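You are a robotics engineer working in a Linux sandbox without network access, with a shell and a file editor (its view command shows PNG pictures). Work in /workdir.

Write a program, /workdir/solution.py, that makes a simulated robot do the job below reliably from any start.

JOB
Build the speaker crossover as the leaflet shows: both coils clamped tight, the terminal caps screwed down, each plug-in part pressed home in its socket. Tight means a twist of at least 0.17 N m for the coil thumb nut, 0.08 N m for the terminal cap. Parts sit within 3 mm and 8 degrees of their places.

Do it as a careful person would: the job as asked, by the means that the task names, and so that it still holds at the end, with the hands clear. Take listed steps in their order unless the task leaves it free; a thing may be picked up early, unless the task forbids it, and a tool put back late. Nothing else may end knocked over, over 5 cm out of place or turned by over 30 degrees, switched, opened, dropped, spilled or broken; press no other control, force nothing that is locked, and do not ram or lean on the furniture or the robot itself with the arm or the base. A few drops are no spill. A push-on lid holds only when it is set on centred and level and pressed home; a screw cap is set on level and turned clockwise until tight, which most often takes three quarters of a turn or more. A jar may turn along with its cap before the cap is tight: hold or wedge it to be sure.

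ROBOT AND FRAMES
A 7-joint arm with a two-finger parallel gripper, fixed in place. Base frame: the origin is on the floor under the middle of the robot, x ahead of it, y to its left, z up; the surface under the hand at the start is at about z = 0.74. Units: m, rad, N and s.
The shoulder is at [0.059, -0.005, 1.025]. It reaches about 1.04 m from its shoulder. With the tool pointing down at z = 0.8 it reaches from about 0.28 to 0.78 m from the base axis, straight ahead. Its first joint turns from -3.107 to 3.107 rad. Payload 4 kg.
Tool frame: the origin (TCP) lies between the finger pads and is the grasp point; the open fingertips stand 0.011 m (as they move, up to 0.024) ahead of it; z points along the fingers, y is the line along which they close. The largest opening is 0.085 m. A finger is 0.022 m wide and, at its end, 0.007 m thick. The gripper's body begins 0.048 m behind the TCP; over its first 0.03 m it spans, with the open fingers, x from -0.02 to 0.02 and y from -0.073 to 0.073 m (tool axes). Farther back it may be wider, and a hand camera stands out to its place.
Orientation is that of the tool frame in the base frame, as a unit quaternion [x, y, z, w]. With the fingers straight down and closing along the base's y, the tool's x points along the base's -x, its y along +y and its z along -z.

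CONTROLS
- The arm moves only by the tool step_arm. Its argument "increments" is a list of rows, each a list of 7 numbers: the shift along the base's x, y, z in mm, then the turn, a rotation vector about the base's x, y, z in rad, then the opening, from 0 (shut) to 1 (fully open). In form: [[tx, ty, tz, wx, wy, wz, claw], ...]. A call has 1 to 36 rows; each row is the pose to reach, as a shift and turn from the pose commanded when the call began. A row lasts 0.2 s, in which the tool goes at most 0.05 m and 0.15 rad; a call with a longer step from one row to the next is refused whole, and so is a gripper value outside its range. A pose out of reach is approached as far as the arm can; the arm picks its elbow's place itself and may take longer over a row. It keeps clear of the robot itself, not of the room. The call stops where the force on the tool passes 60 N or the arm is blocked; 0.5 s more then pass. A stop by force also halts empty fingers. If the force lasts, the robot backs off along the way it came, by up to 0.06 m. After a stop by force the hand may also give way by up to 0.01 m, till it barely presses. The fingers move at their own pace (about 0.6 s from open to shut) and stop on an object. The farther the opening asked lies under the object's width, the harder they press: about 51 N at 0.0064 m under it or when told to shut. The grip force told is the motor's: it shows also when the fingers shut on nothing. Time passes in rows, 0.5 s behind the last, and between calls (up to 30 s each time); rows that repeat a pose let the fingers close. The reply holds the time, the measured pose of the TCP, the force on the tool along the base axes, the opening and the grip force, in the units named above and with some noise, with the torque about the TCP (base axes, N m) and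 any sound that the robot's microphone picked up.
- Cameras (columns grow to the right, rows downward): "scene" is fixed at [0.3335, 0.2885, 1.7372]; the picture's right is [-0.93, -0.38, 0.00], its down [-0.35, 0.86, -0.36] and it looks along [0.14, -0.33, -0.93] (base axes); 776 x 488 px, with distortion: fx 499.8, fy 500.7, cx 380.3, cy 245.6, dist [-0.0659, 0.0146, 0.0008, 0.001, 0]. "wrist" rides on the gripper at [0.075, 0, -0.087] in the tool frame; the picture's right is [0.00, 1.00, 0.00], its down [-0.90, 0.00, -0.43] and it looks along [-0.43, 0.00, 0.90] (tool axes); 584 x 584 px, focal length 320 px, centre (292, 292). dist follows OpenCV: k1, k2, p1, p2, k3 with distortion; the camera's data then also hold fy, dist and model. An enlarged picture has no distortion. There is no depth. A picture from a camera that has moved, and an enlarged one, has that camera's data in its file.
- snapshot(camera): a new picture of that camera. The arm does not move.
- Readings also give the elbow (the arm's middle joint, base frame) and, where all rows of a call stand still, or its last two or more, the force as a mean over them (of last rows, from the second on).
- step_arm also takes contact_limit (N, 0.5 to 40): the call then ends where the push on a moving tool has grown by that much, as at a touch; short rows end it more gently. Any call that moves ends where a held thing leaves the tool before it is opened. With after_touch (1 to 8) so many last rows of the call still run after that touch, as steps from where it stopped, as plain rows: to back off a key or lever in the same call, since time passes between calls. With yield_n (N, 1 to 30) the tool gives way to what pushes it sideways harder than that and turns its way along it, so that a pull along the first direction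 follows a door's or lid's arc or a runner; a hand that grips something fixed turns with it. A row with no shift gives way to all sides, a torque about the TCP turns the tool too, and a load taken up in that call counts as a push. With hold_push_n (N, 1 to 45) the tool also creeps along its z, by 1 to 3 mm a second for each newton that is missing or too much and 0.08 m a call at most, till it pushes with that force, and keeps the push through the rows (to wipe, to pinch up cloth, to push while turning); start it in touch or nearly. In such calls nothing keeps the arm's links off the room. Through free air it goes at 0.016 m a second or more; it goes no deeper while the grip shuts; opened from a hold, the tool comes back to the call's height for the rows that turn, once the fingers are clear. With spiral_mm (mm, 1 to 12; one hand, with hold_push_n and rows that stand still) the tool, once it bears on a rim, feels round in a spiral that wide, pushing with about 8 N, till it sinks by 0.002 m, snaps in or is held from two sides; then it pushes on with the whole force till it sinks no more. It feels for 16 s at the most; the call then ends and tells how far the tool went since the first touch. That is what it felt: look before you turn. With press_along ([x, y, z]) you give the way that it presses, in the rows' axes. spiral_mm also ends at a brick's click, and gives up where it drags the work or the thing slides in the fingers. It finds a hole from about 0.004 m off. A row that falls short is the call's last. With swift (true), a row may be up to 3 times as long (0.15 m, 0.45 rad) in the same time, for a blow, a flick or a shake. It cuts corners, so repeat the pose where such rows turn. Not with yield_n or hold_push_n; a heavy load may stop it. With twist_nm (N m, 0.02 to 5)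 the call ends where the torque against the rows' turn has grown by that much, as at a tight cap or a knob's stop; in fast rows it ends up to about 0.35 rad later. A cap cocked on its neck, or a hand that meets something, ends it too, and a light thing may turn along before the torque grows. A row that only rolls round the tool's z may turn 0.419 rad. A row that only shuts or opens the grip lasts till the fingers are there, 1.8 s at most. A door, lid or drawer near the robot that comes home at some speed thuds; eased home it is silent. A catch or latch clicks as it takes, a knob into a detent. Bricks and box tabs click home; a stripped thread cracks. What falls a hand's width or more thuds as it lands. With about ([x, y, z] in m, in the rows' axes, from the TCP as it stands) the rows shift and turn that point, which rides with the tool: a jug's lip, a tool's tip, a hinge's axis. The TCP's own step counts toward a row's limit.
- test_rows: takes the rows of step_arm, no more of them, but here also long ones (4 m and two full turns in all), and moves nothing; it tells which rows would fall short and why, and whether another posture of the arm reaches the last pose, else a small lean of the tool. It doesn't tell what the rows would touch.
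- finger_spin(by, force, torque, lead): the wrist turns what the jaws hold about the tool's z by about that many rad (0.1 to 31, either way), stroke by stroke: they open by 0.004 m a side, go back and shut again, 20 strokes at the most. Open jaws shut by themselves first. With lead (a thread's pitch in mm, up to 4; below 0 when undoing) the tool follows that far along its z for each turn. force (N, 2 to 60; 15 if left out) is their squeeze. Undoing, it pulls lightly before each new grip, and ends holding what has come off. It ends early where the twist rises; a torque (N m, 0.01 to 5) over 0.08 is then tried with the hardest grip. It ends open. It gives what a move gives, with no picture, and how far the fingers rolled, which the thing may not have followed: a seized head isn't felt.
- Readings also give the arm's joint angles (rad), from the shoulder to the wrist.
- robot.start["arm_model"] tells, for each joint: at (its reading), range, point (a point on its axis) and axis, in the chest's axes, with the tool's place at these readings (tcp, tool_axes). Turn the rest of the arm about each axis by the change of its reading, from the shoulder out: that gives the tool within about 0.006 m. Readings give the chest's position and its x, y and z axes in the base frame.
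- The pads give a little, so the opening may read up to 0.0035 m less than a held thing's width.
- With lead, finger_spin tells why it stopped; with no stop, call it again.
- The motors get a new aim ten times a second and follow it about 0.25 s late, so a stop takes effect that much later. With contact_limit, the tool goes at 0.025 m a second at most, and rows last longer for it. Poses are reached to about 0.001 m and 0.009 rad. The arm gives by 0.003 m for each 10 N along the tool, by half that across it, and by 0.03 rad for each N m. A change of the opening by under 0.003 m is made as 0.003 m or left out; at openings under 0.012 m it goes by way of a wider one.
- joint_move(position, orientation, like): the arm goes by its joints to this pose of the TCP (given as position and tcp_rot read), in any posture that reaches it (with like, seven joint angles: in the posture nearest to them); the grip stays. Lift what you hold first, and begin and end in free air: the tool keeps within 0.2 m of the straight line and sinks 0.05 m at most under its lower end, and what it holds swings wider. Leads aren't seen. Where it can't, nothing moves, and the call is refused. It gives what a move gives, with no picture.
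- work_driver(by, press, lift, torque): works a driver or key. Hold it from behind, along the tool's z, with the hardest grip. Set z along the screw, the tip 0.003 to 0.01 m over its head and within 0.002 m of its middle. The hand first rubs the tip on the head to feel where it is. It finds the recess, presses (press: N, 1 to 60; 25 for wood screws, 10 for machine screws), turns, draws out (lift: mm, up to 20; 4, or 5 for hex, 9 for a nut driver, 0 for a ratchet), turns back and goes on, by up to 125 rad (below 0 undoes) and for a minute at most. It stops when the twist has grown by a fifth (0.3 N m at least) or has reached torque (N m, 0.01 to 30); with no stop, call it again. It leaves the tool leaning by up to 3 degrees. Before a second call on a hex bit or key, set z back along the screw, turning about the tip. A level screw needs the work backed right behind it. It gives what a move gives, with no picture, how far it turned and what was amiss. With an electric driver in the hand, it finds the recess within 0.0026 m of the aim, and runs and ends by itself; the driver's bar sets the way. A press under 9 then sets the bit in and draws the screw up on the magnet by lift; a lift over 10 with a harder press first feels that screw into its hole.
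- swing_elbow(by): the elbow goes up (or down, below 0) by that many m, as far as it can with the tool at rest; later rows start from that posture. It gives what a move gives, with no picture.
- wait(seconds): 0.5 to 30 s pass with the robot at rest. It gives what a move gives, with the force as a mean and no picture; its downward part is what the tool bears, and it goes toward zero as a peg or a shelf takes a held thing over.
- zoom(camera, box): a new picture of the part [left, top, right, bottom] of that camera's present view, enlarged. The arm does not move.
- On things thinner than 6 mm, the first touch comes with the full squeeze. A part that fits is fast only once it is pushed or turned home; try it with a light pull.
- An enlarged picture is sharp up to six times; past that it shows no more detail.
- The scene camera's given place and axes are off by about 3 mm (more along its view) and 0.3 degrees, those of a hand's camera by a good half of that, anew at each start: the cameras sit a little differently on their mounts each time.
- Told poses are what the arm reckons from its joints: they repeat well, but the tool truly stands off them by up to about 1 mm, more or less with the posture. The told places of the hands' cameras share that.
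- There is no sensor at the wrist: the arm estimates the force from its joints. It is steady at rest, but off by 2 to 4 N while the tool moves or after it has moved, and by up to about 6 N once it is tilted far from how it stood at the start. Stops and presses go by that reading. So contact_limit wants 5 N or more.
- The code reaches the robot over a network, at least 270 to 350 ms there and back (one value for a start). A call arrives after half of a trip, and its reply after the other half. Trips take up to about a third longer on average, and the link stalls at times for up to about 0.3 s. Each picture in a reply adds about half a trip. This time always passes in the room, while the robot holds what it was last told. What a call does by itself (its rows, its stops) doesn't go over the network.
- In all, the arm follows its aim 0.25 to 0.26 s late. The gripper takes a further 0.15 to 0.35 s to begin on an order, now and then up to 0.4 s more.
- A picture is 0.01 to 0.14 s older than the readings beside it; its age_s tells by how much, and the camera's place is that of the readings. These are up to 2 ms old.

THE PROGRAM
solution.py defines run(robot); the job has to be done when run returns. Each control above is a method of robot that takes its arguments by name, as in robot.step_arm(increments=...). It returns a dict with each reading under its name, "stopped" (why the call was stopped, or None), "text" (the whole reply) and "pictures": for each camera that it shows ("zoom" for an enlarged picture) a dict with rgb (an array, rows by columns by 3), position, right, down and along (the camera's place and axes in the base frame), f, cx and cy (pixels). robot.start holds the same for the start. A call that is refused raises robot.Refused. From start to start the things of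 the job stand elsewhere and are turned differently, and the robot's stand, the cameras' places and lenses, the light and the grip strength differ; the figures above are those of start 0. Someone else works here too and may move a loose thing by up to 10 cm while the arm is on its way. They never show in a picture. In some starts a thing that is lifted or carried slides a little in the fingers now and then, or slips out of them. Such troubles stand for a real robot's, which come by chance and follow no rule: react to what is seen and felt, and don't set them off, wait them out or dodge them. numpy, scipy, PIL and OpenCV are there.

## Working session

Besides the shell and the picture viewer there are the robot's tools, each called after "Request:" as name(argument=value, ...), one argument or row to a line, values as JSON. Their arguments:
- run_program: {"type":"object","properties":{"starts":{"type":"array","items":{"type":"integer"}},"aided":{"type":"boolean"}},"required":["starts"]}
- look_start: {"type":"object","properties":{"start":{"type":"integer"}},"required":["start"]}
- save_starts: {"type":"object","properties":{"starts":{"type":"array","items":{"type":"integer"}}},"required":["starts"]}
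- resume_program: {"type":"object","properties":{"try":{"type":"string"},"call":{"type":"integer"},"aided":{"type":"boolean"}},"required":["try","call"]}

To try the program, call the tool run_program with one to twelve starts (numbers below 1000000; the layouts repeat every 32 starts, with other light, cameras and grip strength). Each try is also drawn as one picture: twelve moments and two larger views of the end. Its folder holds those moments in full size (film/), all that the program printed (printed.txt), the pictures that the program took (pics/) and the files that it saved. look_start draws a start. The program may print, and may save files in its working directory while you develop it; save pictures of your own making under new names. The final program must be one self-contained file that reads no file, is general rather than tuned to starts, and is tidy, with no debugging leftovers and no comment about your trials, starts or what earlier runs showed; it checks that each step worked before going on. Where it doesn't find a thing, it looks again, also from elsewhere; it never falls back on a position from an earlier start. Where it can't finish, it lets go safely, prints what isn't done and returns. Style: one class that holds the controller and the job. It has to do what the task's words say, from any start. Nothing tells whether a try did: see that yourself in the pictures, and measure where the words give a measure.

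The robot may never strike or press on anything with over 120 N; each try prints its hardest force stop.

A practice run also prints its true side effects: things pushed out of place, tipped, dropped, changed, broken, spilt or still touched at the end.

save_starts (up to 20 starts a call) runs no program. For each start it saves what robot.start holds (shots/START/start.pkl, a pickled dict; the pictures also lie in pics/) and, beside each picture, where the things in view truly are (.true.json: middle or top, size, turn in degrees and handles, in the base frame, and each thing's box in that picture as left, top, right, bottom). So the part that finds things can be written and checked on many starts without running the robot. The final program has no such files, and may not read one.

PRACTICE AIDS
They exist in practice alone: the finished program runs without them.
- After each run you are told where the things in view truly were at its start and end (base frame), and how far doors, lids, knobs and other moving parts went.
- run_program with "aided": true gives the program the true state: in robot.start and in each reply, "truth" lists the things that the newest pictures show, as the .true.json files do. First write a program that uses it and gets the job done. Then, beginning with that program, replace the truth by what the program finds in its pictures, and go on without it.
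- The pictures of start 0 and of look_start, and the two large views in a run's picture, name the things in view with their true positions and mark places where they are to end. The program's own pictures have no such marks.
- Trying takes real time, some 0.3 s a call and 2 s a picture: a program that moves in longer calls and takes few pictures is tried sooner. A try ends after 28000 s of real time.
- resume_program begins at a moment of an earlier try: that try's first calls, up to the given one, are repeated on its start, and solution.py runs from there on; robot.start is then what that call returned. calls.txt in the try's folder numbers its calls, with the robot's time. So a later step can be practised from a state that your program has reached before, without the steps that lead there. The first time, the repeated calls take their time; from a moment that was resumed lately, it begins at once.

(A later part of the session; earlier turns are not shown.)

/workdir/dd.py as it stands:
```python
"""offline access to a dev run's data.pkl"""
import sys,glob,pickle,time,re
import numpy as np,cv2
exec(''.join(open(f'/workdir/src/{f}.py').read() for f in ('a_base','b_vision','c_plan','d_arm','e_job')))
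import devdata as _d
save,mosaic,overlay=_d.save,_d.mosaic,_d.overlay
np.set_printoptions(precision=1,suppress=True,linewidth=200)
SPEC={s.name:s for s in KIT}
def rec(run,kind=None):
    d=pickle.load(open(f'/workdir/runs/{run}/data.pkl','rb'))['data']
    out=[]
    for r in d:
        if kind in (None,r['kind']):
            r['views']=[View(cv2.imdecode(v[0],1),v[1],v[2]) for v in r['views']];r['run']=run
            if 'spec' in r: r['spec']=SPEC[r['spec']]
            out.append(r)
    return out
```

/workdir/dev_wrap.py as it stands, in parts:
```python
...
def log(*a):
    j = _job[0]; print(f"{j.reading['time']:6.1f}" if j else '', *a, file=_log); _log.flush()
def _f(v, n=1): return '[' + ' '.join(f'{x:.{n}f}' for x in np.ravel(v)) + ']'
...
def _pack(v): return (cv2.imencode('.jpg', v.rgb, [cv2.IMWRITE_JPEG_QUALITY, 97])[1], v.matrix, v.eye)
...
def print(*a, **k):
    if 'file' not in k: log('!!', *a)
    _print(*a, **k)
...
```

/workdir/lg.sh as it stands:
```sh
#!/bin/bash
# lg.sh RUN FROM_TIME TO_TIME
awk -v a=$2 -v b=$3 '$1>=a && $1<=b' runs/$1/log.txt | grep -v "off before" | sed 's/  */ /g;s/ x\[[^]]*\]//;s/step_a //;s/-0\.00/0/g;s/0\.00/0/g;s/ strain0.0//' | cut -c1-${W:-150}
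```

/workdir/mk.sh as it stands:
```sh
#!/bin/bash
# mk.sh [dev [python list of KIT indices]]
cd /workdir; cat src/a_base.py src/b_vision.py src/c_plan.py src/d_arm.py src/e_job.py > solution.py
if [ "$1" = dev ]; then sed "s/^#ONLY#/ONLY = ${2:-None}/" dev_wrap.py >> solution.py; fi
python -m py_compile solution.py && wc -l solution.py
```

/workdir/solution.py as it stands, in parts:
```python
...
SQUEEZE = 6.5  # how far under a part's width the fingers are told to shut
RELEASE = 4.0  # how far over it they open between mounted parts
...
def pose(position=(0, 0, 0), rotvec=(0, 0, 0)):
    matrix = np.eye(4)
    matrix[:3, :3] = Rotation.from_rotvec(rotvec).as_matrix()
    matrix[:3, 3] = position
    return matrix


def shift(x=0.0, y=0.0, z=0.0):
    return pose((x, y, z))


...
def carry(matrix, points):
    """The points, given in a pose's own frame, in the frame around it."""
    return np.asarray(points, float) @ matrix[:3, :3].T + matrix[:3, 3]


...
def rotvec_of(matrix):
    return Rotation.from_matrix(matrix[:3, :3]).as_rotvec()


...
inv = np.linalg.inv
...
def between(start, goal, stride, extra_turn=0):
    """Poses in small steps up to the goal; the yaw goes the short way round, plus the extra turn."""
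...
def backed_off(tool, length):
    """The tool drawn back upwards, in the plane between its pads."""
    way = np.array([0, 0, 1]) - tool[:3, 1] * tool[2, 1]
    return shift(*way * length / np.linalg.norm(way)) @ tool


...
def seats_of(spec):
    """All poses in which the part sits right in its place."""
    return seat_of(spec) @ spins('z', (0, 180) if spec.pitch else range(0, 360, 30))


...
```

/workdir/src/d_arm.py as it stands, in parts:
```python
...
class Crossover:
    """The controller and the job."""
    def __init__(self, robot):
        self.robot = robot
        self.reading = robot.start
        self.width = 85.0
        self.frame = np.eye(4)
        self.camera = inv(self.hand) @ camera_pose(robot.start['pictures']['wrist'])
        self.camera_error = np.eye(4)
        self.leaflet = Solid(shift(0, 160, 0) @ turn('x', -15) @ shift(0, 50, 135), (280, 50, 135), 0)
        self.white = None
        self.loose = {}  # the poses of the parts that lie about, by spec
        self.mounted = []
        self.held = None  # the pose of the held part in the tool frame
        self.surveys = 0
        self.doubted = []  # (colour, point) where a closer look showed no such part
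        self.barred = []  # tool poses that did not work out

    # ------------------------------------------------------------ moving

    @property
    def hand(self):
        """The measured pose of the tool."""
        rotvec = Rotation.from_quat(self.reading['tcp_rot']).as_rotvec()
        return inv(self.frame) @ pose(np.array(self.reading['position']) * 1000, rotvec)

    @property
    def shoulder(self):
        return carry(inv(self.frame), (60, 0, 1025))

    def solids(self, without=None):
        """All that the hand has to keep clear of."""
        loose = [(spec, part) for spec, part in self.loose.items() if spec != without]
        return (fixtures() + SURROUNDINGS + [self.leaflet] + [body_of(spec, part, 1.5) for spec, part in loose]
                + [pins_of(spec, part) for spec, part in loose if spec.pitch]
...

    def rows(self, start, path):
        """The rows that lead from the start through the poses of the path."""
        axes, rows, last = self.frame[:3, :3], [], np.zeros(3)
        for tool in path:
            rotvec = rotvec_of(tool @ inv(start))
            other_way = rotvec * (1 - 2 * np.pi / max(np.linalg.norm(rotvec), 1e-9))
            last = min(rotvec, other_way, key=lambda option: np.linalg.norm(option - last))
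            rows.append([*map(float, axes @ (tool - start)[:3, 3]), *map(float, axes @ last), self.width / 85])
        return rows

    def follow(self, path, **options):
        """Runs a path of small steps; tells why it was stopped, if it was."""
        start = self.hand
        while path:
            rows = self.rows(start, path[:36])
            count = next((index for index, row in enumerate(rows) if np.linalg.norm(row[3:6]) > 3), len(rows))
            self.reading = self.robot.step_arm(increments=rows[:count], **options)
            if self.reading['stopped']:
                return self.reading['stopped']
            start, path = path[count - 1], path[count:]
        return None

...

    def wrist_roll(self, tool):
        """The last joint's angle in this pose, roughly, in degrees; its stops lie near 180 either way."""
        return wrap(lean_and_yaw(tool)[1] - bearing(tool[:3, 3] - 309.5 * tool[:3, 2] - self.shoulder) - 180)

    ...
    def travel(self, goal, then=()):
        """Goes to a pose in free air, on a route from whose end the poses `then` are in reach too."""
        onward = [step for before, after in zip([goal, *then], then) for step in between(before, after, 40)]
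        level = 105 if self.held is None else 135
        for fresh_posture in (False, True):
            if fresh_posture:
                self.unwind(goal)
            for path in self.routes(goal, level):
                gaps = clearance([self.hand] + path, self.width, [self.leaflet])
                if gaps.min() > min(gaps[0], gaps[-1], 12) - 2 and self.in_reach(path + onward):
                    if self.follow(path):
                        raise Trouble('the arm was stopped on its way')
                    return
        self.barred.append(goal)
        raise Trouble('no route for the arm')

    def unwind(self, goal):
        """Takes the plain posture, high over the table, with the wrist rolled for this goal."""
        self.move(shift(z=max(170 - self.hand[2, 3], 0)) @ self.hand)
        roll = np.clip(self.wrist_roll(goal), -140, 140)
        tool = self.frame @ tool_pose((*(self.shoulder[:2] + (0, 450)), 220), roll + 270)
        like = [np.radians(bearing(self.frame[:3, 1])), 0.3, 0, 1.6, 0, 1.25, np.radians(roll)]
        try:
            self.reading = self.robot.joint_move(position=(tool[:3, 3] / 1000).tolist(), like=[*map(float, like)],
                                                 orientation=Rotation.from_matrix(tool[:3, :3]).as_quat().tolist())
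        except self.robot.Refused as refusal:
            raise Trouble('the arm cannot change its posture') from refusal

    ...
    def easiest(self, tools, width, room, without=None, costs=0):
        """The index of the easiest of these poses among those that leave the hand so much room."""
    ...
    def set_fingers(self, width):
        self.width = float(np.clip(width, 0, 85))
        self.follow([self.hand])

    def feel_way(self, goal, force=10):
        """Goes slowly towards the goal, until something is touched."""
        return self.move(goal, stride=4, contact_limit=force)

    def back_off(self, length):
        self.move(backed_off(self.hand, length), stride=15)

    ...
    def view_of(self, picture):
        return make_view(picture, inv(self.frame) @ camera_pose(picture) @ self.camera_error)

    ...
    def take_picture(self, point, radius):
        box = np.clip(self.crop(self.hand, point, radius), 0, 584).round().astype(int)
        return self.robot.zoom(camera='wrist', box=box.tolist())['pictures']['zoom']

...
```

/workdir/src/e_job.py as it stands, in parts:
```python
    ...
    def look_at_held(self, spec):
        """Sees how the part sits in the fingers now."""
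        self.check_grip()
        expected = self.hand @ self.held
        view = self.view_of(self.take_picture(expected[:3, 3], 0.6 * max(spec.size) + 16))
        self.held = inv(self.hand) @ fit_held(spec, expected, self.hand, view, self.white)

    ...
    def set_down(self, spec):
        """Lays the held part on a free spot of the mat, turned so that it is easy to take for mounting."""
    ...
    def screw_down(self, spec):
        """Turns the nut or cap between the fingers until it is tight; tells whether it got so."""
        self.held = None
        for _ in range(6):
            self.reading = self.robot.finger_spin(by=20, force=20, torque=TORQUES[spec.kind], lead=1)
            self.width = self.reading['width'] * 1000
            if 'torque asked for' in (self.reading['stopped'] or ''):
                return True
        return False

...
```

View /workdir/pics/a.png

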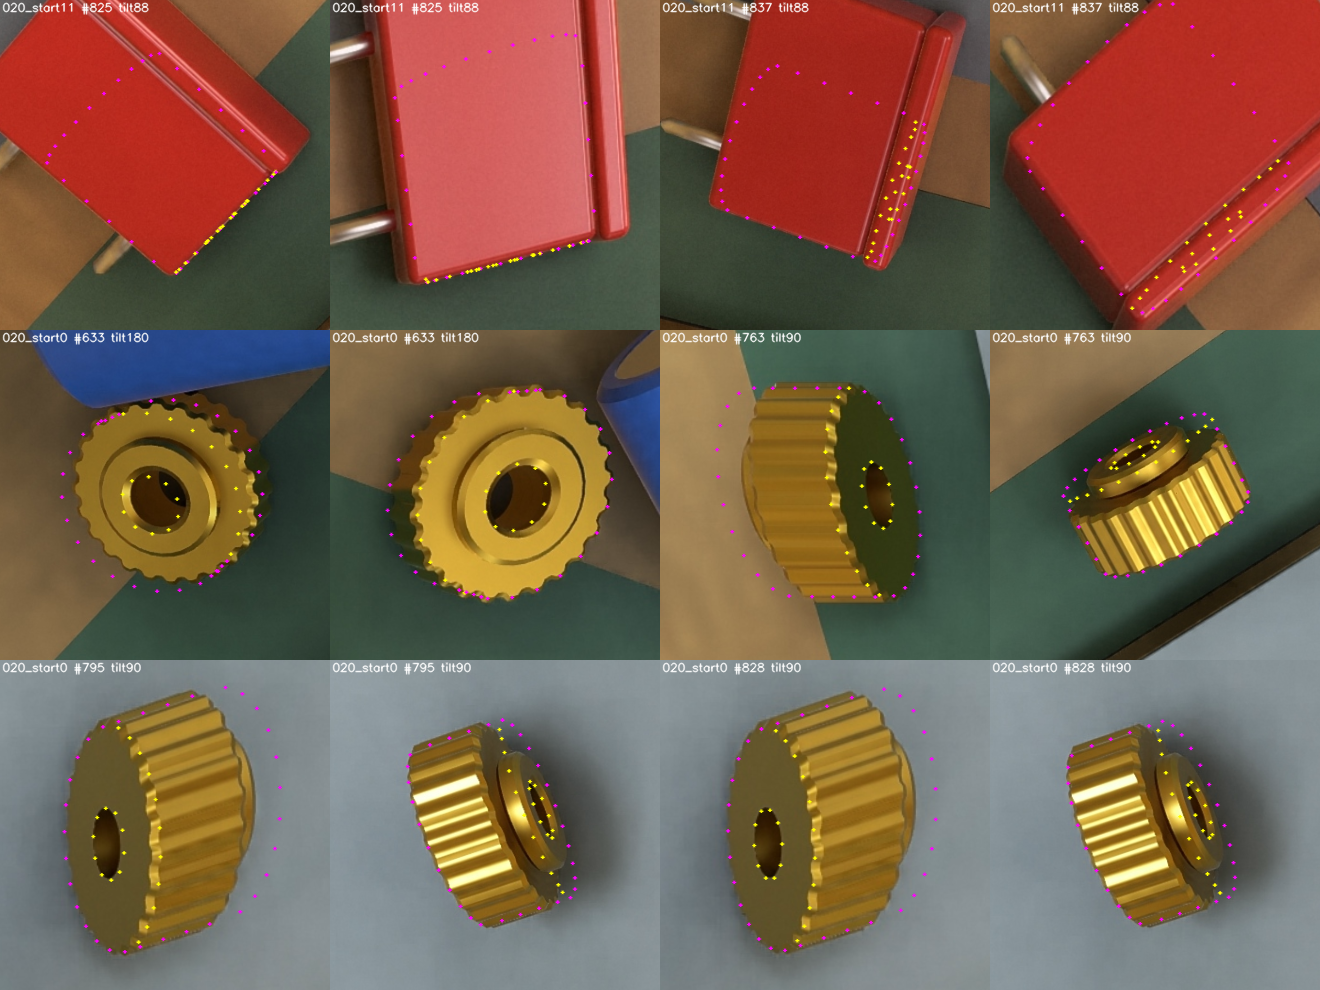

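```bash
cd /workdir; ./lg.sh 020_start9 2265 2345; ./lg.sh 020_start9 2440 2480;  ./lg.sh 020_start9 2594 2630; ./lg.sh 020_start9 2729 2760; echo; ./lg.sh 020_start3 2848 2890; echo; ./lg.sh 020_start15 1343 1400
```

```text
2266.3 #979 [62.9 -191.8 37.5] F[2 -2 0] w40.8 g0 
2275.2 seen [70.0 -179.6 13.8] z[0.50 0.86 0.03] [0.38 0.73] flat err[-0.4 0.5 -0.7] tilt88
2275.2 grip [76.9 -167.9 33.9] z[-0.43 -0.73 -0.53] lean58 open14 direct=True
2285.1 #989 10 [77.2 -167.9 33.5] F[-1 -0 2] w44.0 g0 
2287.2 #990 [77.1 -167.8 34.1] F[-1 2 1] w29.6 g31 
2288.7 #991 mount fuse
2293.5 held d [-0.1 -0.0 -0.7] rot [-1.0 -0.5 -1.0] sc0.60/0.30 err[-0.2 -0.3 -0.4] tilt0/1
2295.6 #995 [91.7 -73.6 71.2] F[1 -2 -2] w29.6 g31 
2296.9 #996 [93.1 -73.1 67.6] F[2 -1 -2] w29.6 g31 
2298.0 #997 [92.2 -74.4 66.5] F[3 -1 -0] w29.6 g31 
2299.8 #998 8 [92.2 -73.9 63.0] F[4 -2 0] w29.6 g31 row 4: TOUCH 
2317.3 #999 25 4 [0, 0, -1] [92.2 -78.8 59.0] F[-3 -12 9] w29.6 g30 {'the tool went since the first touch': [048, 01, 035]}
2318.4 #1000 6 [92.2 -78.8 58.9] F[-4 -12 10] w29.6 g31 
2320.8 #1001 [92.2 -78.9 59.3] F[2 -1 -1] w33.6 g0 
2322.5 short would fall short: row 21, 22, 23, 24, 25, 26, 27, 28, 29, 30, 31, 32, 33, 34, 35, 36 (row 21: joint 5, 7 at its end (1 is at the shoulder
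2322.5 short would fall short: row 20, 21, 22, 23, 24, 25, 26, 27, 28, 29, 30, 31, 32, 33, 34, 35, 36 (row 20: joint 5, 7 at its end (1 is at the shou
2328.8 #1007 7 [92.2 -53.6 71.3] F[1 -1 -1] w0.0 g42 
2328.8 proud -5.09
2328.8 !! fuse: it stands -5.1 mm off its height
2328.8 #1007 free_hand fuse
2330.1 #1008 survey 
2330.1 short would fall short: row 26, 27, 28, 29, 30, 31, 32, 33, 34, 35, 36 (row 26: joint 5, 7 at its end (1 is at the shoulder); short by 04 m and
2330.1 short would fall short: row 19, 20, 21, 22, 23, 24, 25, 26, 27, 28, 29, 30, 31, 32, 33, 34, 35, 36 (row 19: joint 5, 7 at its end (1 is at the 
2334.5 short would fall short: row 28, 29, 30, 31, 32, 33, 34, 35, 36 (row 28: joint 5, 7 at its end (1 is at the shoulder); short by 0.011 m and 0.27
2334.5 short would fall short: row 24, 25, 26, 27, 28, 29, 30, 31, 32, 33, 34, 35, 36 (row 24: joint 5, 7 at its end (1 is at the shoulder); short by 
2338.8 short would fall short: row 30, 31, 32, 33, 34, 35, 36 (row 30: joint 5, 7 at its end (1 is at the shoulder); short by 09 m and 0.175 rad; anot
2338.8 short would fall short: row 28, 29, 30, 31, 32, 33, 34, 35, 36 (row 28: joint 5, 7 at its end (1 is at the shoulder); short by 01 m and 0.244 r
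2343.8 short would fall short: row 30, 31, 32, 33, 34, 35, 36 (row 30: joint 5, 7 at its end (1 is at the shoulder); short by 07 m and 0.209 rad; anot
2343.8 short would fall short: row 30, 31, 32, 33, 34, 35, 36 (row 30: joint 5, 7 at its end (1 is at the shoulder); short by 01 m and 0.471 rad; anot
2441.8 held d [0.4 -0.3 -0.7] rot [-1.7 0.3 -0.7] sc0.13/0.07 err[-0.1 0.3 0.2] tilt1/2
2443.9 #1084 [91.4 -34.5 71.1] F[-0 0 1] w29.6 g31 
2445.1 #1085 [90.8 -35.6 67.6] F[-2 1 0] w29.6 g31 
2446.3 #1086 [91.9 -35.3 67.1] F[-1 -2 -0] w29.6 g31 
2448.1 #1087 8 [91.5 -35.0 62.2] F[-0 -3 1] w29.6 g30 row 4: TOUCH 
2465.6 #1088 25 4 [0, 0, -1] [90.7 -36.5 60.9] F[-3 -2 10] w29.6 g31 {'the tool went since the first touch': [012, 012, 013]}
2466.7 #1089 6 [90.7 -36.5 60.8] F[-3 -2 12] w29.6 g30 
2468.7 #1090 [90.7 -36.5 60.9] F[-2 -1 1] w33.6 g0 
2475.2 #1094 7 [91.5 -53.3 71.8] F[0 -2 1] w0.0 g41 
2475.2 proud -4.59
2475.2 !! fuse: it stands -4.6 mm off its height
2475.2 #1094 free_hand fuse
2476.4 #1095 survey 
2595.2 held d [0.9 1.8 -0.6] rot [-0.9 -0.2 -1.2] sc0.60/0.34 err[0.8 0.4 -0.4] tilt1/1
2597.2 #1164 [92.8 -78.5 66.7] F[2 -4 -1] w28.8 g30 
2598.2 #1165 [91.1 -77.6 64.9] F[1 -4 -0] w28.8 g30 
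2599.4 #1166 [91.6 -78.8 61.9] F[2 -5 -2] w28.8 g31 
2600.8 #1167 8 [92.1 -78.5 59.8] F[2 -3 -2] w28.8 g31 row 3: TOUCH 
2617.5 #1168 25 4 [0, 0, -1] [96.0 -90.3 51.7] F[11 -1 5] w28.8 g31 {'the tool went since the first touch': [-0.0123, 015, 072]}
2618.6 #1169 6 [98.0 -95.7 46.5] F[-2 -2 -3] w21.2 g0 
2618.6 !! fuse: it slipped out of the fingers
2618.6 #1169 free_hand fuse
2619.4 #1170 [98.8 -95.9 48.6] F[1 -3 -2] w22.0 g0 row 1: the held thing left the tool 
2619.4 #1170 survey 
2619.4 short would fall short: row 21, 22, 23, 24, 25, 26, 27, 28, 29, 30, 31, 32, 33, 34, 35, 36 (row 21: joint 5, 7 at its end (1 is at the shoulder
2619.4 short would fall short: row 17, 18, 19, 20, 21, 22, 23, 24, 25, 26, 27, 28, 29 (row 17: joint 5, 7 at its end (1 is at the shoulder); short by 
2730.3 held d [0.2 0.9 -1.3] rot [-0.9 0.4 -0.7] sc0.08/0.03 err[-0.4 0.2 0.0] tilt0/1
2732.3 #1239 [91.7 -35.6 71.5] F[-1 0 2] w29.6 g30 
2733.5 #1240 [90.9 -35.8 69.7] F[-1 -0 2] w29.6 g31 
2734.6 #1241 [92.1 -36.0 67.2] F[-0 -0 2] w29.6 g30 
2736.3 #1242 8 [91.9 -36.0 63.2] F[-3 -0 3] w29.6 g31 row 3: TOUCH 
2754.0 #1243 25 4 [0, 0, -1] [90.5 -34.6 61.5] F[-4 -3 9] w29.6 g30 {'the tool went since the first touch': [014, 01, 016]}
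2755.0 #1244 6 [90.4 -34.1 61.4] F[-4 -3 13] w29.6 g31 
2757.0 #1245 [90.5 -34.1 61.6] F[-1 1 -2] w33.6 g0 

2850.8 held d [0.4 0.4 -0.6] rot [-0.6 0.4 -0.2] sc0.32/0.07 err[-0.3 0.4 0.1] tilt0/0
2852.6 #1394 [91.3 -35.4 70.2] F[-2 -2 1] w29.6 g31 
2853.6 #1395 [91.2 -34.0 68.4] F[-1 -1 1] w29.6 g31 
2854.6 #1396 [91.8 -34.7 66.2] F[-0 -1 0] w29.6 g31 
2856.1 #1397 8 [91.8 -34.3 62.7] F[-2 -1 3] w29.6 g31 row 3: TOUCH 
2873.3 #1398 25 4 [0, 0, -1] [91.0 -35.6 61.2] F[-5 -4 9] w29.6 g27 {'the tool went since the first touch': [009, 008, 011]}
2874.3 #1399 6 [91.0 -35.1 61.1] F[-5 -4 12] w29.6 g27 
2876.1 #1400 [91.1 -34.7 60.7] F[-0 -1 1] w33.6 g0 
2882.1 #1404 7 [92.1 -53.8 70.6] F[-0 -1 2] w0.0 g36 
2882.1 proud -5.81
2882.1 !! fuse: it stands -5.8 mm off its height
2882.1 #1404 free_hand fuse
2883.4 #1405 survey 

1345.5 held d [0.1 -0.0 -0.1] rot [-0.5 0.0 0.2] sc0/0 err[-0.5 -0.3 0.7] tilt0/1
1347.3 #469 [47.7 1.9 70.8] F[-0 2 -0] w25.9 g40 
1348.4 #470 [47.6 2.3 68.8] F[-0 2 -0] w25.9 g40 
1349.5 #471 [47.9 2.2 66.2] F[0 1 -1] w25.9 g40 
1351.2 #472 8 [47.9 2.7 61.7] F[0 0 -2] w25.9 g40 row 3: TOUCH 
1368.8 #473 25 4 [0, 0, -1] [48.4 4.0 60.3] F[9 3 8] w25.9 g40 {'the tool went since the first touch': [011, 007, 011]}
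1369.9 #474 6 [48.4 4.0 60.3] F[8 3 12] w25.9 g40 
1371.8 #475 [48.3 4.1 60.5] F[0 2 0] w29.5 g0 
1378.0 #479 7 [47.7 -14.8 85.3] F[-1 0 2] w0.0 g41 row 6: TOUCH 
1378.0 proud 6.90
1378.0 !! white resistor: it stands 6.9 mm off its height
1378.0 #479 free_hand white resistor
1379.1 #480 [47.8 -15.8 100.1] F[1 1 1] w0.0 g41 
1379.1 #480 survey 
```

```bash
cd /workdir; ./lg.sh 020_start9 2061 2085 ; ./lg.sh 020_start9 2118 2145; ./lg.sh 020_start9 2194 2220; ./lg.sh 020_start3 2587 2612;./lg.sh 020_start3 2745 2775
```

```text
2061.2 held d [-0.1 0.3 -0.2] rot [0.5 -0.2 -0.8] sc0/0 err[0.2 0.2 0.1] tilt0/1
2063.1 #871 [48.2 -37.8 67.3] F[3 -3 -2] w26.0 g30 
2064.3 #872 [48.4 -37.4 64.9] F[2 -2 -2] w26.0 g31 
2065.4 #873 [48.8 -37.8 63.5] F[0 -3 -1] w26.0 g31 
2067.2 #874 8 [48.8 -37.4 59.9] F[-0 -1 3] w26.0 g31 row 4: TOUCH 
2077.1 #875 25 4 [0, 0, -1] [48.8 -39.5 47.9] F[3 -1 1] w26.0 g31 row 5: it sank and bears again, or is held from two sides {'the tool went since the 
2078.2 #876 6 [48.8 -39.5 47.8] F[1 -1 4] w26.0 g30 
2080.6 #877 [48.8 -39.5 47.9] F[2 -2 0] w30.0 g0 
2082.1 short would fall short: row 21, 22, 23, 24, 25, 26, 27, 28, 29, 30, 31, 32, 33, 34, 35, 36 (row 21: joint 5, 7 at its end (1 is at the shoulder
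2082.1 short would fall short: row 20, 21, 22, 23, 24, 25, 26, 27, 28, 29, 30, 31, 32, 33, 34, 35, 36 (row 20: joint 5, 7 at its end (1 is at the shou
2118.8 held d [-0.3 0.0 -0.3] rot [0.3 0.1 1.6] sc0/0 err[-0.2 0.6 0.4] tilt0/1
2120.8 #905 [46.3 -77.7 67.0] F[1 -4 -3] w26.0 g30 
2121.9 #906 [48.3 -76.8 65.0] F[2 -2 -2] w26.0 g30 
2123.1 #907 [47.7 -77.0 62.5] F[2 -2 -3] w26.0 g31 
2124.4 #908 8 [48.3 -76.7 61.2] F[3 -2 -1] w26.0 g31 row 3: TOUCH 
2129.2 #909 25 4 [0, 0, -1] [47.3 -76.0 52.7] F[-0 -5 -1] w26.0 g31 row 5: it sank and bears again, or is held from two sides {'the tool went since th
2130.3 #910 6 [47.3 -76.1 52.6] F[-1 -5 2] w26.0 g31 
2132.0 #911 [47.2 -76.0 52.7] F[-0 -4 -2] w30.0 g0 
2139.1 #915 7 [47.9 -53.6 78.1] F[-2 -2 7] w0.0 g42 
2139.1 proud -0.29
2140.4 #916 install relay
2194.7 held d [-0.2 0.9 0.3] rot [-1.5 -1.3 -1.8] sc0.60/0.29 err[-0.4 1.0 0.4] tilt0/2
2196.7 #947 [92.4 -35.9 68.4] F[3 -2 -0] w28.0 g31 
2197.9 #948 [93.2 -35.5 66.2] F[2 -3 -2] w28.0 g31 
2198.9 #949 [92.1 -36.9 64.4] F[2 -4 -1] w28.0 g31 
2200.6 #950 8 [93.6 -37.1 61.6] F[0 -3 0] w28.0 g30 row 4: TOUCH 
2213.6 #951 25 4 [0, 0, -1] [93.3 -38.2 56.4] F[2 0 1] w28.0 g31 row 5: it sank and bears again, or is held from two sides {'the tool went since the f
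2214.7 #952 6 [93.3 -38.3 56.3] F[1 -0 4] w28.0 g30 
2216.6 #953 [93.3 -38.3 56.4] F[2 -1 -0] w32.0 g0 
2587.5 held d [-0.5 -0.4 0.5] rot [0.1 -0.5 1.1] sc0.09/0.06 err[-0.2 -0.3 0.8] tilt0/1
2589.3 #1252 [48.1 -34.2 70.4] F[-1 -1 4] w26.0 g35 
2590.3 #1253 [48.4 -35.4 67.9] F[-1 -1 3] w26.0 g35 
2591.3 #1254 [48.1 -34.3 66.0] F[-3 0 3] w26.0 g35 
2593.0 #1255 8 [47.5 -35.1 63.0] F[-2 0 4] w26.0 g35 row 4: TOUCH 
2601.5 #1256 25 4 [0, 0, -1] [48.6 -37.9 54.4] F[-3 1 2] w26.0 g35 row 5: it sank and bears again, or is held from two sides {'the tool went since the
2602.5 #1257 6 [48.6 -38.0 54.4] F[-5 0 5] w26.0 g35 
2604.3 #1258 [48.7 -38.1 54.3] F[-4 0 1] w29.6 g0 
2605.9 short would fall short: row 21, 22, 23, 24, 25, 26, 27, 28, 29, 30, 31, 32, 33, 34, 35, 36 (row 21: joint 5, 7 at its end (1 is at the shoulder
2605.9 short would fall short: row 20, 21, 22, 23, 24, 25, 26, 27, 28, 29, 30, 31, 32, 33, 34, 35, 36 (row 20: joint 5, 7 at its end (1 is at the shou
2612.0 #1264 7 [47.9 -15.1 78.2] F[-1 0 1] w0.0 g36 row 6: TOUCH 
2612.0 proud -0.21
2745.9 held d [0.5 0.6 0.1] rot [-1.2 -0.7 -0.5] sc0.48/0.34 err[0.6 -0.0 -0.2] tilt0/1
2747.6 #1339 [93.0 -34.6 68.4] F[-1 1 1] w28.0 g35 
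2748.7 #1340 [90.4 -35.4 65.9] F[-2 -1 1] w28.0 g35 
2749.6 #1341 [92.5 -35.4 64.2] F[-2 -0 2] w28.0 g35 
2751.3 #1342 8 [92.4 -35.1 60.6] F[-3 0 4] w28.0 g35 row 4: TOUCH 
2768.9 #1343 25 4 [0, 0, -1] [92.5 -39.6 54.0] F[1 1 3] w28.0 g35 row 5: it sank and bears again, or is held from two sides {'the tool went since the 
2769.9 #1344 6 [92.5 -39.7 53.9] F[-1 1 6] w28.0 g35 
2771.7 #1345 [92.5 -39.7 53.9] F[1 1 2] w31.6 g0 
2773.3 short would fall short: row 21, 22, 23, 24, 25, 26, 27, 28, 29, 30, 31, 32, 33, 34, 35, 36 (row 21: joint 5, 7 at its end (1 is at the shoulder
2773.3 short would fall short: row 20, 21, 22, 23, 24, 25, 26, 27, 28, 29, 30, 31, 32, 33, 34, 35, 36 (row 20: joint 5, 7 at its end (1 is at the shou
```

```bash
cd /workdir; grep -h -A3 -E "step_a (40|45) \[" runs/019*/log.txt runs/020*/log.txt | sed 's/  */ /g' | cut -c1-170 | head -20; cat > /tmp/v2.py <<'E'
import sys;sys.path.insert(0,'/workdir')
from dd import *
R=[r for r in rec(f'020_start9','held') if r['spec'].kind=='plug']
R=[R[i] for i in (0,2,3,4,8,9)]
save([overlay(r['views'][0],r['spec'],r['expected'],size=440,txt=f"{r['run']} #{r['n']}") for r in R],3)
for r in R:
    d=r['expected'][:3,3]-r['views'][0].eye; print(d, (r['hand']-r['expected'])[:3,3], r['hand'][:3,2])
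E
OMP_NUM_THREADS=1 python /tmp/v2.py
```

```text
 151.0 #72 step_a 40 [48.8 -15.2 77.4] F[-10 1 40] w0.0 g40 {'heard': 'snap'}
 156.5 #76 step_a 7 [48.0 -15.8 77.7] F[1 1 1] w0.0 g41 row 6: TOUCH 
 156.5 proud -0.64
 157.8 #77 install grey resistor
--
 325.8 #158 step_a 40 [92.3 -51.5 75.1] F[-8 1 40] w0.0 g34 {'heard': 'snap'}
 331.2 #162 step_a 7 [92.4 -53.9 75.7] F[-0 -0 2] w0.0 g34 row 6: TOUCH 
 331.2 proud -0.69
 332.5 #163 install midrange capacitor
--
1521.4 #558 step_a 40 [48.8 -14.3 77.9] F[-12 -1 41] w0.0 g40 {'heard': 'snap'}
1526.9 #562 step_a 7 [48.1 -16.0 77.8] F[-2 0 1] w0.0 g40 row 6: TOUCH 
1526.9 off before [-0.1 -0.3 22.7] after [0.1 0.0 4.4]
1526.9 proud -0.60
--
1586.3 #589 step_a 40 [47.8 -53.2 77.7] F[-9 0 40] w0.0 g41 {'heard': 'snap'}
1591.8 #593 step_a 7 [48.6 -54.3 77.8] F[-1 1 0] w0.0 g41 row 6: TOUCH 
1591.8 off before [-0.3 -0.1 23.3] after [0.6 -0.3 4.4]
1591.8 proud -0.60
--
[  1.  136.1 -30.2] [ -0.2 -21.6  10.1] [ 0.   0.6 -0.8]
[  1.1 128.4 -51.9] [ -0.1 -18.7  12. ] [ 0.   0.5 -0.9]
[  0.3 128.9 -54.2] [ -0.  -19.3  14.3] [-0.   0.5 -0.9]
[  -0.2 -128.8  -51.9] [-0.  19.3 13.6] [ 0.  -0.5 -0.9]
[  0.4 136.9 -31.6] [ -0.1 -22.5  11. ] [-0.   0.6 -0.8]
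[  0.3 137.6 -30.4] [ -0.1 -22.8  10.8] [ 0.   0.6 -0.8]
```

View /workdir/pics/a.png

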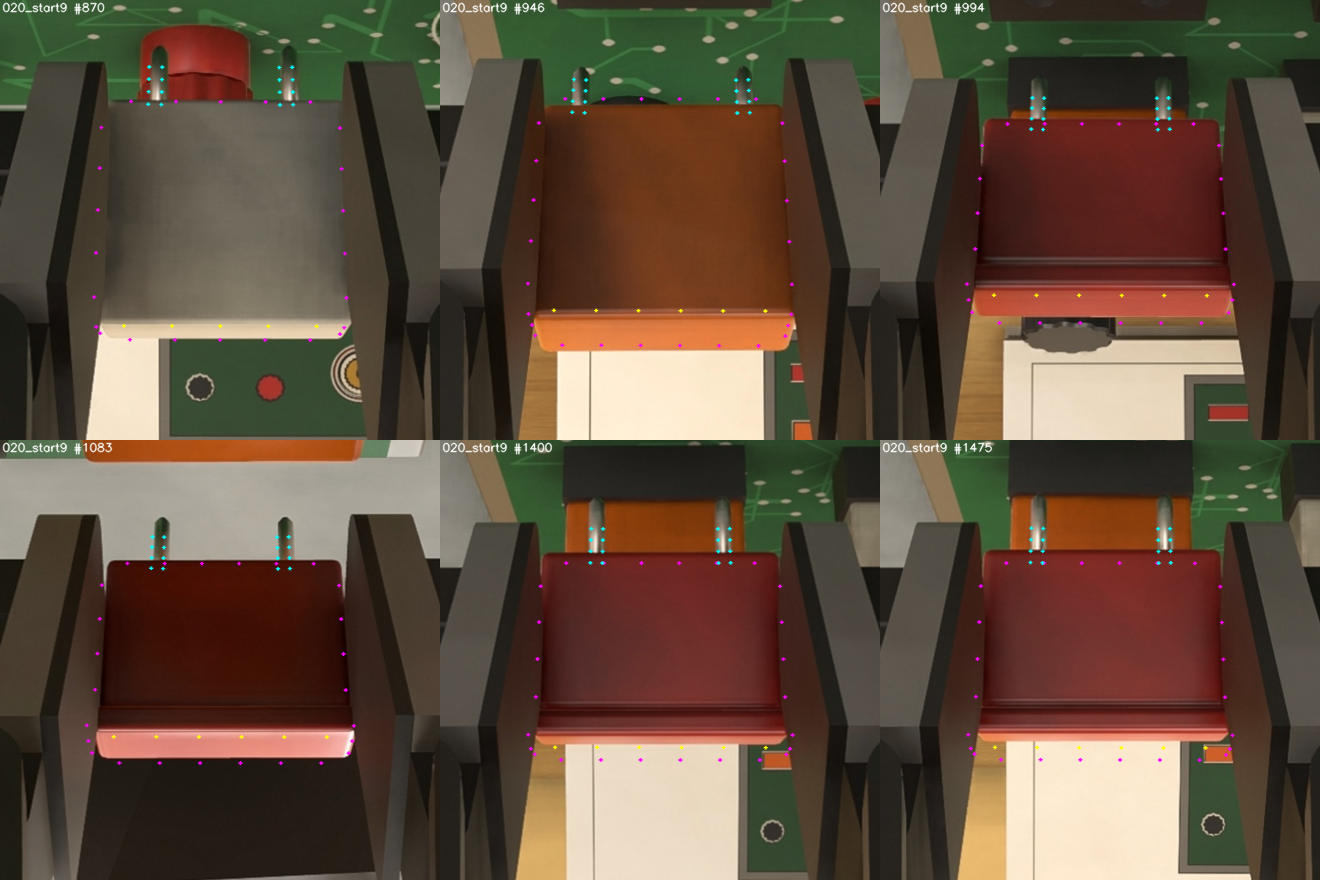

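```bash
cd /workdir; python - <<'E'
import re
p='src/d_arm.py'; s=open(p).read()
s=s.replace("""        self.width = 85.0
        self.frame = np.eye(4)
""","""        self.width = 85.0
        self.lag = np.eye(4)  # the commanded pose in the frame of the measured one
        self.frame = np.eye(4)
""",1)
s=s.replace("""    @property
    def shoulder(self):""","""    @property
    def aim(self):
        \"\"\"The commanded pose of the tool, from which rows count.\"\"\"
        return self.hand @ self.lag

    @property
    def shoulder(self):""",1)
a=s.index("    def rows(self, start, path):"); b=s.index("    def wrist_roll(")
s=s[:a]+'''    def rows(self, path):
        """The rows that lead through the poses of the path."""
        axes, start, rows, last = self.frame[:3, :3], self.aim, [], np.zeros(3)
        for tool in path:
            rotvec = rotvec_of(tool @ inv(start))
            other_way = rotvec * (1 - 2 * np.pi / max(np.linalg.norm(rotvec), 1e-9))
            last = min(rotvec, other_way, key=lambda option: np.linalg.norm(option - last))
            rows.append([*map(float, axes @ (tool - start)[:3, 3]), *map(float, axes @ last), self.width / 85])
        return rows

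    def command(self, control, **arguments):
        """Uses a control that leaves the arm at rest where it ends."""
        self.reading, self.lag = control(**arguments), np.eye(4)
        return self.reading['stopped']

    def follow(self, path, **options):
        """Runs a path of small steps; tells why it ended early, if it did."""
        while path:
            rows = self.rows(path[:36])
            count = next((index for index, row in enumerate(rows) if np.linalg.norm(row[3:6]) > 3), len(rows))
            if self.command(self.robot.step_arm, increments=rows[:count], **options):
                return self.reading['stopped']
            lag, path = inv(self.hand) @ path[count - 1], path[count:]
            if np.linalg.norm(lag[:3, 3]) > 15 or np.linalg.norm(rotvec_of(lag)) > 0.1:
                return 'out of reach'
            self.lag = lag
        return None

    def glide(self, path):
        """Runs a path through free air and lets the arm settle, so that its reading tells the commanded pose."""
        stopped = self.follow(path + path[-1:] * 3)
        gap = max(np.linalg.norm(self.lag[:3, 3]), 150 * np.linalg.norm(rotvec_of(self.lag)))
        kept = 0.5 / max(gap, 1)
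        self.lag = pose(kept * self.lag[:3, 3], kept * rotvec_of(self.lag))
        return stopped

    def move(self, goal, stride=40):
        return self.glide(between(self.aim, goal, stride))

    def in_reach(self, path):
        picks = np.unique(np.linspace(0, len(path) - 1, 36).round().astype(int))
        rows = self.rows(path)
        try:
            return 'would fall short' not in self.robot.test_rows(increments=[rows[index] for index in picks])
        except self.robot.Refused:
            return False

'''+s[b:]
s=s.replace("        start = self.hand\n        joints","        start = self.aim\n        joints")
s=s.replace("                    if self.follow(path):","                    if self.glide(path):")
s=s.replace("""            self.reading = self.robot.joint_move(position=(tool[:3, 3] / 1000).tolist(), like=[*map(float, like)],
                                                 orientation=Rotation.from_matrix(tool[:3, :3]).as_quat().tolist())""",
"""            self.command(self.robot.joint_move, position=(tool[:3, 3] / 1000).tolist(), like=[*map(float, like)],
                         orientation=Rotation.from_matrix(tool[:3, :3]).as_quat().tolist())""")
s=s.replace("        self.follow([self.hand])\n","        self.follow([self.aim])\n")
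s=s.replace("""        return self.move(goal, stride=4, contact_limit=force)
""","""        start = self.aim
        stopped = self.follow(between(start, goal, 4), contact_limit=force)
        if stopped:
            way = (goal - start)[:3, 3]
            self.lag = inv(self.hand) @ shift(*way * ((self.hand - start)[:3, 3] @ way) / (way @ way)) @ start
        return stopped
""")
s=s.replace("self.move(backed_off(self.hand, length), stride=15)","self.move(backed_off(self.aim, length), stride=15)")
open(p,'w').write(s)
p='src/e_job.py'; s=open(p).read()
s=s.replace("self.reading = self.robot.finger_spin(by=20,","self.command(self.robot.finger_spin, by=20,")
open(p,'w').write(s)
E
./mk.sh dev "[11,8,13]"; cat >> solution.py <<'E'

def _mount(self, spec):
    entry=8; seats=seats_of(spec); width=self.width+SQUEEZE+RELEASE
    seat = seats[self.easiest(seats @ inv(self.held), width, 0.5, without=spec)]
    held=self.held.copy()
    aim=lambda h,dx=0,dy=0: shift(dx,dy,h)@seat@inv(held)
    self.travel(aim(entry+14), then=[aim(0)])
    self.look_at_held(spec)
    self.move(aim(entry+2.5),stride=8)
    v=self.view_of(self.take_picture(carry(seat,(0,0,-spec.size[2]/2+4)),16))
    _data.append(dict(kind='pins',spec=spec.name,views=[_pack(v)],hand=self.hand,expected=self.hand@held,n=self.robot.n,white=self.white))
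    def peck(dx,dy):
        self.move(aim(entry+2.5,dx,dy),stride=8); a=(self.hand-aim(entry))[:3,3]
        self.feel_way(aim(entry-6,dx,dy),6); b=(self.hand-aim(entry))[:3,3]
        log('PECK',spec.name[:5],dx,dy,_f(a),_f(b))
        self.move(aim(entry+2.5,dx,dy),stride=8)
        return b[2]
    ys=[0,-.7,.7,-1.4,1.4,-2.1,2.1,-3,3]
    d=[peck(0,y) for y in ys]; y=ys[np.argmin(d)]
    for x in (-.7,.7,-1.4,1.4,0): peck(x,y)
    v=self.view_of(self.take_picture(carry(seat,(0,0,-spec.size[2]/2+4)),16))
    _data.append(dict(kind='pins',spec=spec.name,views=[_pack(v)],hand=self.hand,expected=self.hand@held,n=self.robot.n,white=self.white))
    self.move(aim(entry+14),stride=8); self.held=held.copy(); self.look_at_held(spec); self.held=held
    self.back_off(30); self.set_down(spec)
Crossover.mount=_mount
Crossover.fasten=lambda s,spec:None
E
```

```text
1470 solution.py
```

Request:
run_program(
  starts=[3,9,0],
  aided=true,
)

```text
start 3: the program ran to its end; ended at 539 s after 307 calls; force stops 0; side effects: none; picture: runs/022_start3/film.png
truly, at the start (base frame, m): large copper coil middle [0.682, 0.38, 0.762], turned -120.0 degrees; coil clamp disc middle [0.501, 0.451, 0.753], turned 90.0 degrees; small copper coil middle [0.769, 0.347, 0.755], turned -37.0 degrees; coil clamp disc middle [0.391, 0.367, 0.744], turned 120.0 degrees; coil thumb nut middle [0.587, 0.364, 0.755], turned -85.0 degrees; coil thumb nut middle [0.441, 0.459, 0.755], turned -173.0 degrees; terminal cap middle [0.501, 0.249, 0.758], turned 178.0 degrees; terminal cap middle [0.459, 0.273, 0.758], turned 70.0 degrees; bass capacitor middle [0.759, 0.017, 0.753], turned -131.0 degrees; midrange capacitor middle [0.663, -0.068, 0.758], turned -1.0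 degrees; film capacitor middle [0.678, -0.129, 0.756], turned 169.0 degrees; cement resistor middle [0.449, -0.104, 0.767], turned 63.0 degrees; cement resistor middle [0.452, -0.18, 0.754], turned 168.0 degrees; speaker relay middle [0.383, 0.054, 0.755], turned 82.0 degrees; speaker fuse middle [0.439, 0.147, 0.754], turned 122.0 degrees; grey job board middle [0.551, 0.13, 0.749], turned -97.0 degrees
truly, at the end (base frame, m): large copper coil middle [0.745, 0.519, 0.767], turned -120.0 degrees; coil clamp disc middle [0.565, 0.588, 0.755], turned 90.0 degrees; small copper coil middle [0.82, 0.387, 0.751], turned 174.0 degrees; coil clamp disc middle [0.391, 0.367, 0.744], turned 120.0 degrees; coil thumb nut middle [0.65, 0.5, 0.76], turned -86.0 degrees; coil thumb nut middle [0.505, 0.596, 0.757], turned -175.0 degrees; terminal cap middle [0.564, 0.385, 0.768], turned 177.0 degrees; terminal cap middle [0.522, 0.41, 0.767], turned 70.0 degrees; bass capacitor middle [0.762, 0.017, 0.752], turned -132.0 degrees; midrange capacitor middle [0.769, -0.049, 0.749], turned 177.0 degrees; film capacitor middle [0.736, 0.009, 0.781], turned 168.0 degrees; cement resistor middle [0.509, 0.034, 0.792], turned 73.0 degrees; cement resistor middle [0.514, -0.041, 0.781], turned 169.0 degrees; speaker relay middle [0.445, 0.191, 0.773], turned 82.0 degrees; speaker fuse middle [0.501, 0.283, 0.768], turned 122.0 degrees; green signal lead middle [0.632, -0.343, 0.742]
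white resistor: the arm was stopped on its way
white resistor: it is not where it was seen
white resistor: it is not where it was seen
white resistor: it is not where it was seen
white resistor: the fingers missed it
white resistor: the fingers missed it
white resistor: the fingers missed it
white resistor: the fingers missed it
white resistor: the fingers missed it
white resistor: the fingers missed it
Not done: white resistor, grey resistor, relay, fuse, film capacitor, midrange capacitor, bass capacitor

start 9: the program ran to its end; ended at 591 s after 325 calls; force stops 0; side effects: none; picture: runs/022_start9/film.png
truly, at the start (base frame, m): large copper coil middle [0.796, 0.349, 0.762], turned 177.0 degrees; coil clamp disc middle [0.524, 0.257, 0.753], turned -86.0 degrees; small copper coil middle [0.735, 0.234, 0.76], turned 59.0 degrees; coil clamp disc middle [0.463, 0.187, 0.753], turned 173.0 degrees; coil thumb nut middle [0.79, 0.415, 0.75], turned -5.0 degrees; coil thumb nut middle [0.47, 0.027, 0.755], turned -87.0 degrees; terminal cap middle [0.634, 0.242, 0.758], turned 22.0 degrees; terminal cap middle [0.457, 0.304, 0.758], turned 86.0 degrees; bass capacitor middle [0.68, -0.114, 0.762], turned 59.0 degrees; midrange capacitor middle [0.555, -0.139, 0.758], turned 138.0 degrees; film capacitor middle [0.628, -0.229, 0.756], turned 118.0 degrees; cement resistor middle [0.475, 0.235, 0.754], turned -134.0 degrees; cement resistor middle [0.394, -0.143, 0.754], turned 159.0 degrees; speaker relay middle [0.398, -0.081, 0.755], turned -88.0 degrees; speaker fuse middle [0.49, -0.263, 0.749], turned -131.0 degrees; grey job board middle [0.581, 0.094, 0.749], turned -102.0 degrees
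truly, at the end (base frame, m): large copper coil middle [0.796, 0.349, 0.762], turned 177.0 degrees; coil clamp disc middle [0.524, 0.257, 0.753], turned -86.0 degrees; small copper coil middle [0.735, 0.234, 0.76], turned 59.0 degrees; coil clamp disc middle [0.463, 0.187, 0.753], turned 173.0 degrees; coil thumb nut middle [0.79, 0.416, 0.75], turned -4.0 degrees; coil thumb nut middle [0.47, 0.027, 0.755], turned -87.0 degrees; terminal cap middle [0.634, 0.242, 0.758], turned 22.0 degrees; terminal cap middle [0.457, 0.304, 0.758], turned 86.0 degrees; midrange capacitor middle [0.605, 0.317, 0.758], turned 18.0 degrees; film capacitor middle [0.628, -0.229, 0.756], turned 118.0 degrees; cement resistor middle [0.483, 0.122, 0.754], turned 18.0 degrees; cement resistor middle [0.394, -0.143, 0.754], turned 159.0 degrees; speaker relay middle [0.398, -0.081, 0.755], turned -88.0 degrees; speaker fuse middle [0.684, 0.297, 0.754], turned -72.0 degrees; crossover board middle [0.635, 0.083, 0.777], turned -102.0 degrees; grey job board middle [0.581, 0.094, 0.749], turned -102.0 degrees
fuse: the arm cannot change its posture
fuse: the arm cannot change its posture
The crossover is built.

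start 0: the program ran to its end; ended at 509 s after 283 calls; force stops 0; side effects: none; picture: runs/022_start0/film.png
truly, at the start (base frame, m): large copper coil middle [0.635, 0.247, 0.762], turned 157.0 degrees; coil clamp disc middle [0.572, 0.323, 0.753], turned 9.0 degrees; small copper coil middle [0.701, 0.129, 0.757], turned 11.0 degrees; coil clamp disc middle [0.365, 0.123, 0.753], turned -20.0 degrees; coil thumb nut middle [0.422, 0.158, 0.755], turned 3.0 degrees; coil thumb nut middle [0.432, 0.276, 0.755], turned 4.0 degrees; terminal cap middle [0.395, -0.113, 0.758], turned -135.0 degrees; terminal cap middle [0.543, 0.217, 0.758], turned 73.0 degrees; bass capacitor middle [0.703, -0.096, 0.753], turned -16.0 degrees; midrange capacitor middle [0.66, -0.217, 0.749], turned 9.0 degrees; film capacitor middle [0.604, -0.188, 0.756], turned -99.0 degrees; cement resistor middle [0.389, -0.367, 0.745], turned -118.0 degrees; cement resistor middle [0.316, -0.161, 0.754], turned 3.0 degrees; speaker relay middle [0.338, -0.28, 0.758], turned -121.0 degrees; speaker fuse middle [0.483, -0.324, 0.754], turned 65.0 degrees; grey job board middle [0.5, 0.0, 0.749], turned -98.0 degrees
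truly, at the end (base frame, m): large copper coil middle [0.635, 0.247, 0.762], turned 157.0 degrees; coil clamp disc middle [0.572, 0.323, 0.753], turned 9.0 degrees; small copper coil middle [0.701, 0.129, 0.757], turned 10.0 degrees; coil clamp disc middle [0.365, 0.123, 0.753], turned -20.0 degrees; coil thumb nut middle [0.422, 0.158, 0.755], turned 3.0 degrees; coil thumb nut middle [0.432, 0.276, 0.755], turned 4.0 degrees; terminal cap middle [0.543, 0.217, 0.758], turned 73.0 degrees; bass capacitor middle [0.703, -0.096, 0.753], turned -16.0 degrees; midrange capacitor middle [0.408, 0.055, 0.758], turned -8.0 degrees; film capacitor middle [0.604, -0.188, 0.756], turned -99.0 degrees; cement resistor middle [0.638, 0.167, 0.754], turned -68.0 degrees; cement resistor middle [0.316, -0.161, 0.754], turned 3.0 degrees; speaker relay middle [0.337, -0.28, 0.758], turned -121.0 degrees; speaker fuse middle [0.597, -0.304, 0.754], turned -128.0 degrees; grey job board middle [0.5, 0.0, 0.749], turned -98.0 degrees; crossover board middle [0.555, -0.008, 0.777], turned -98.0 degrees
The crossover is built.
```

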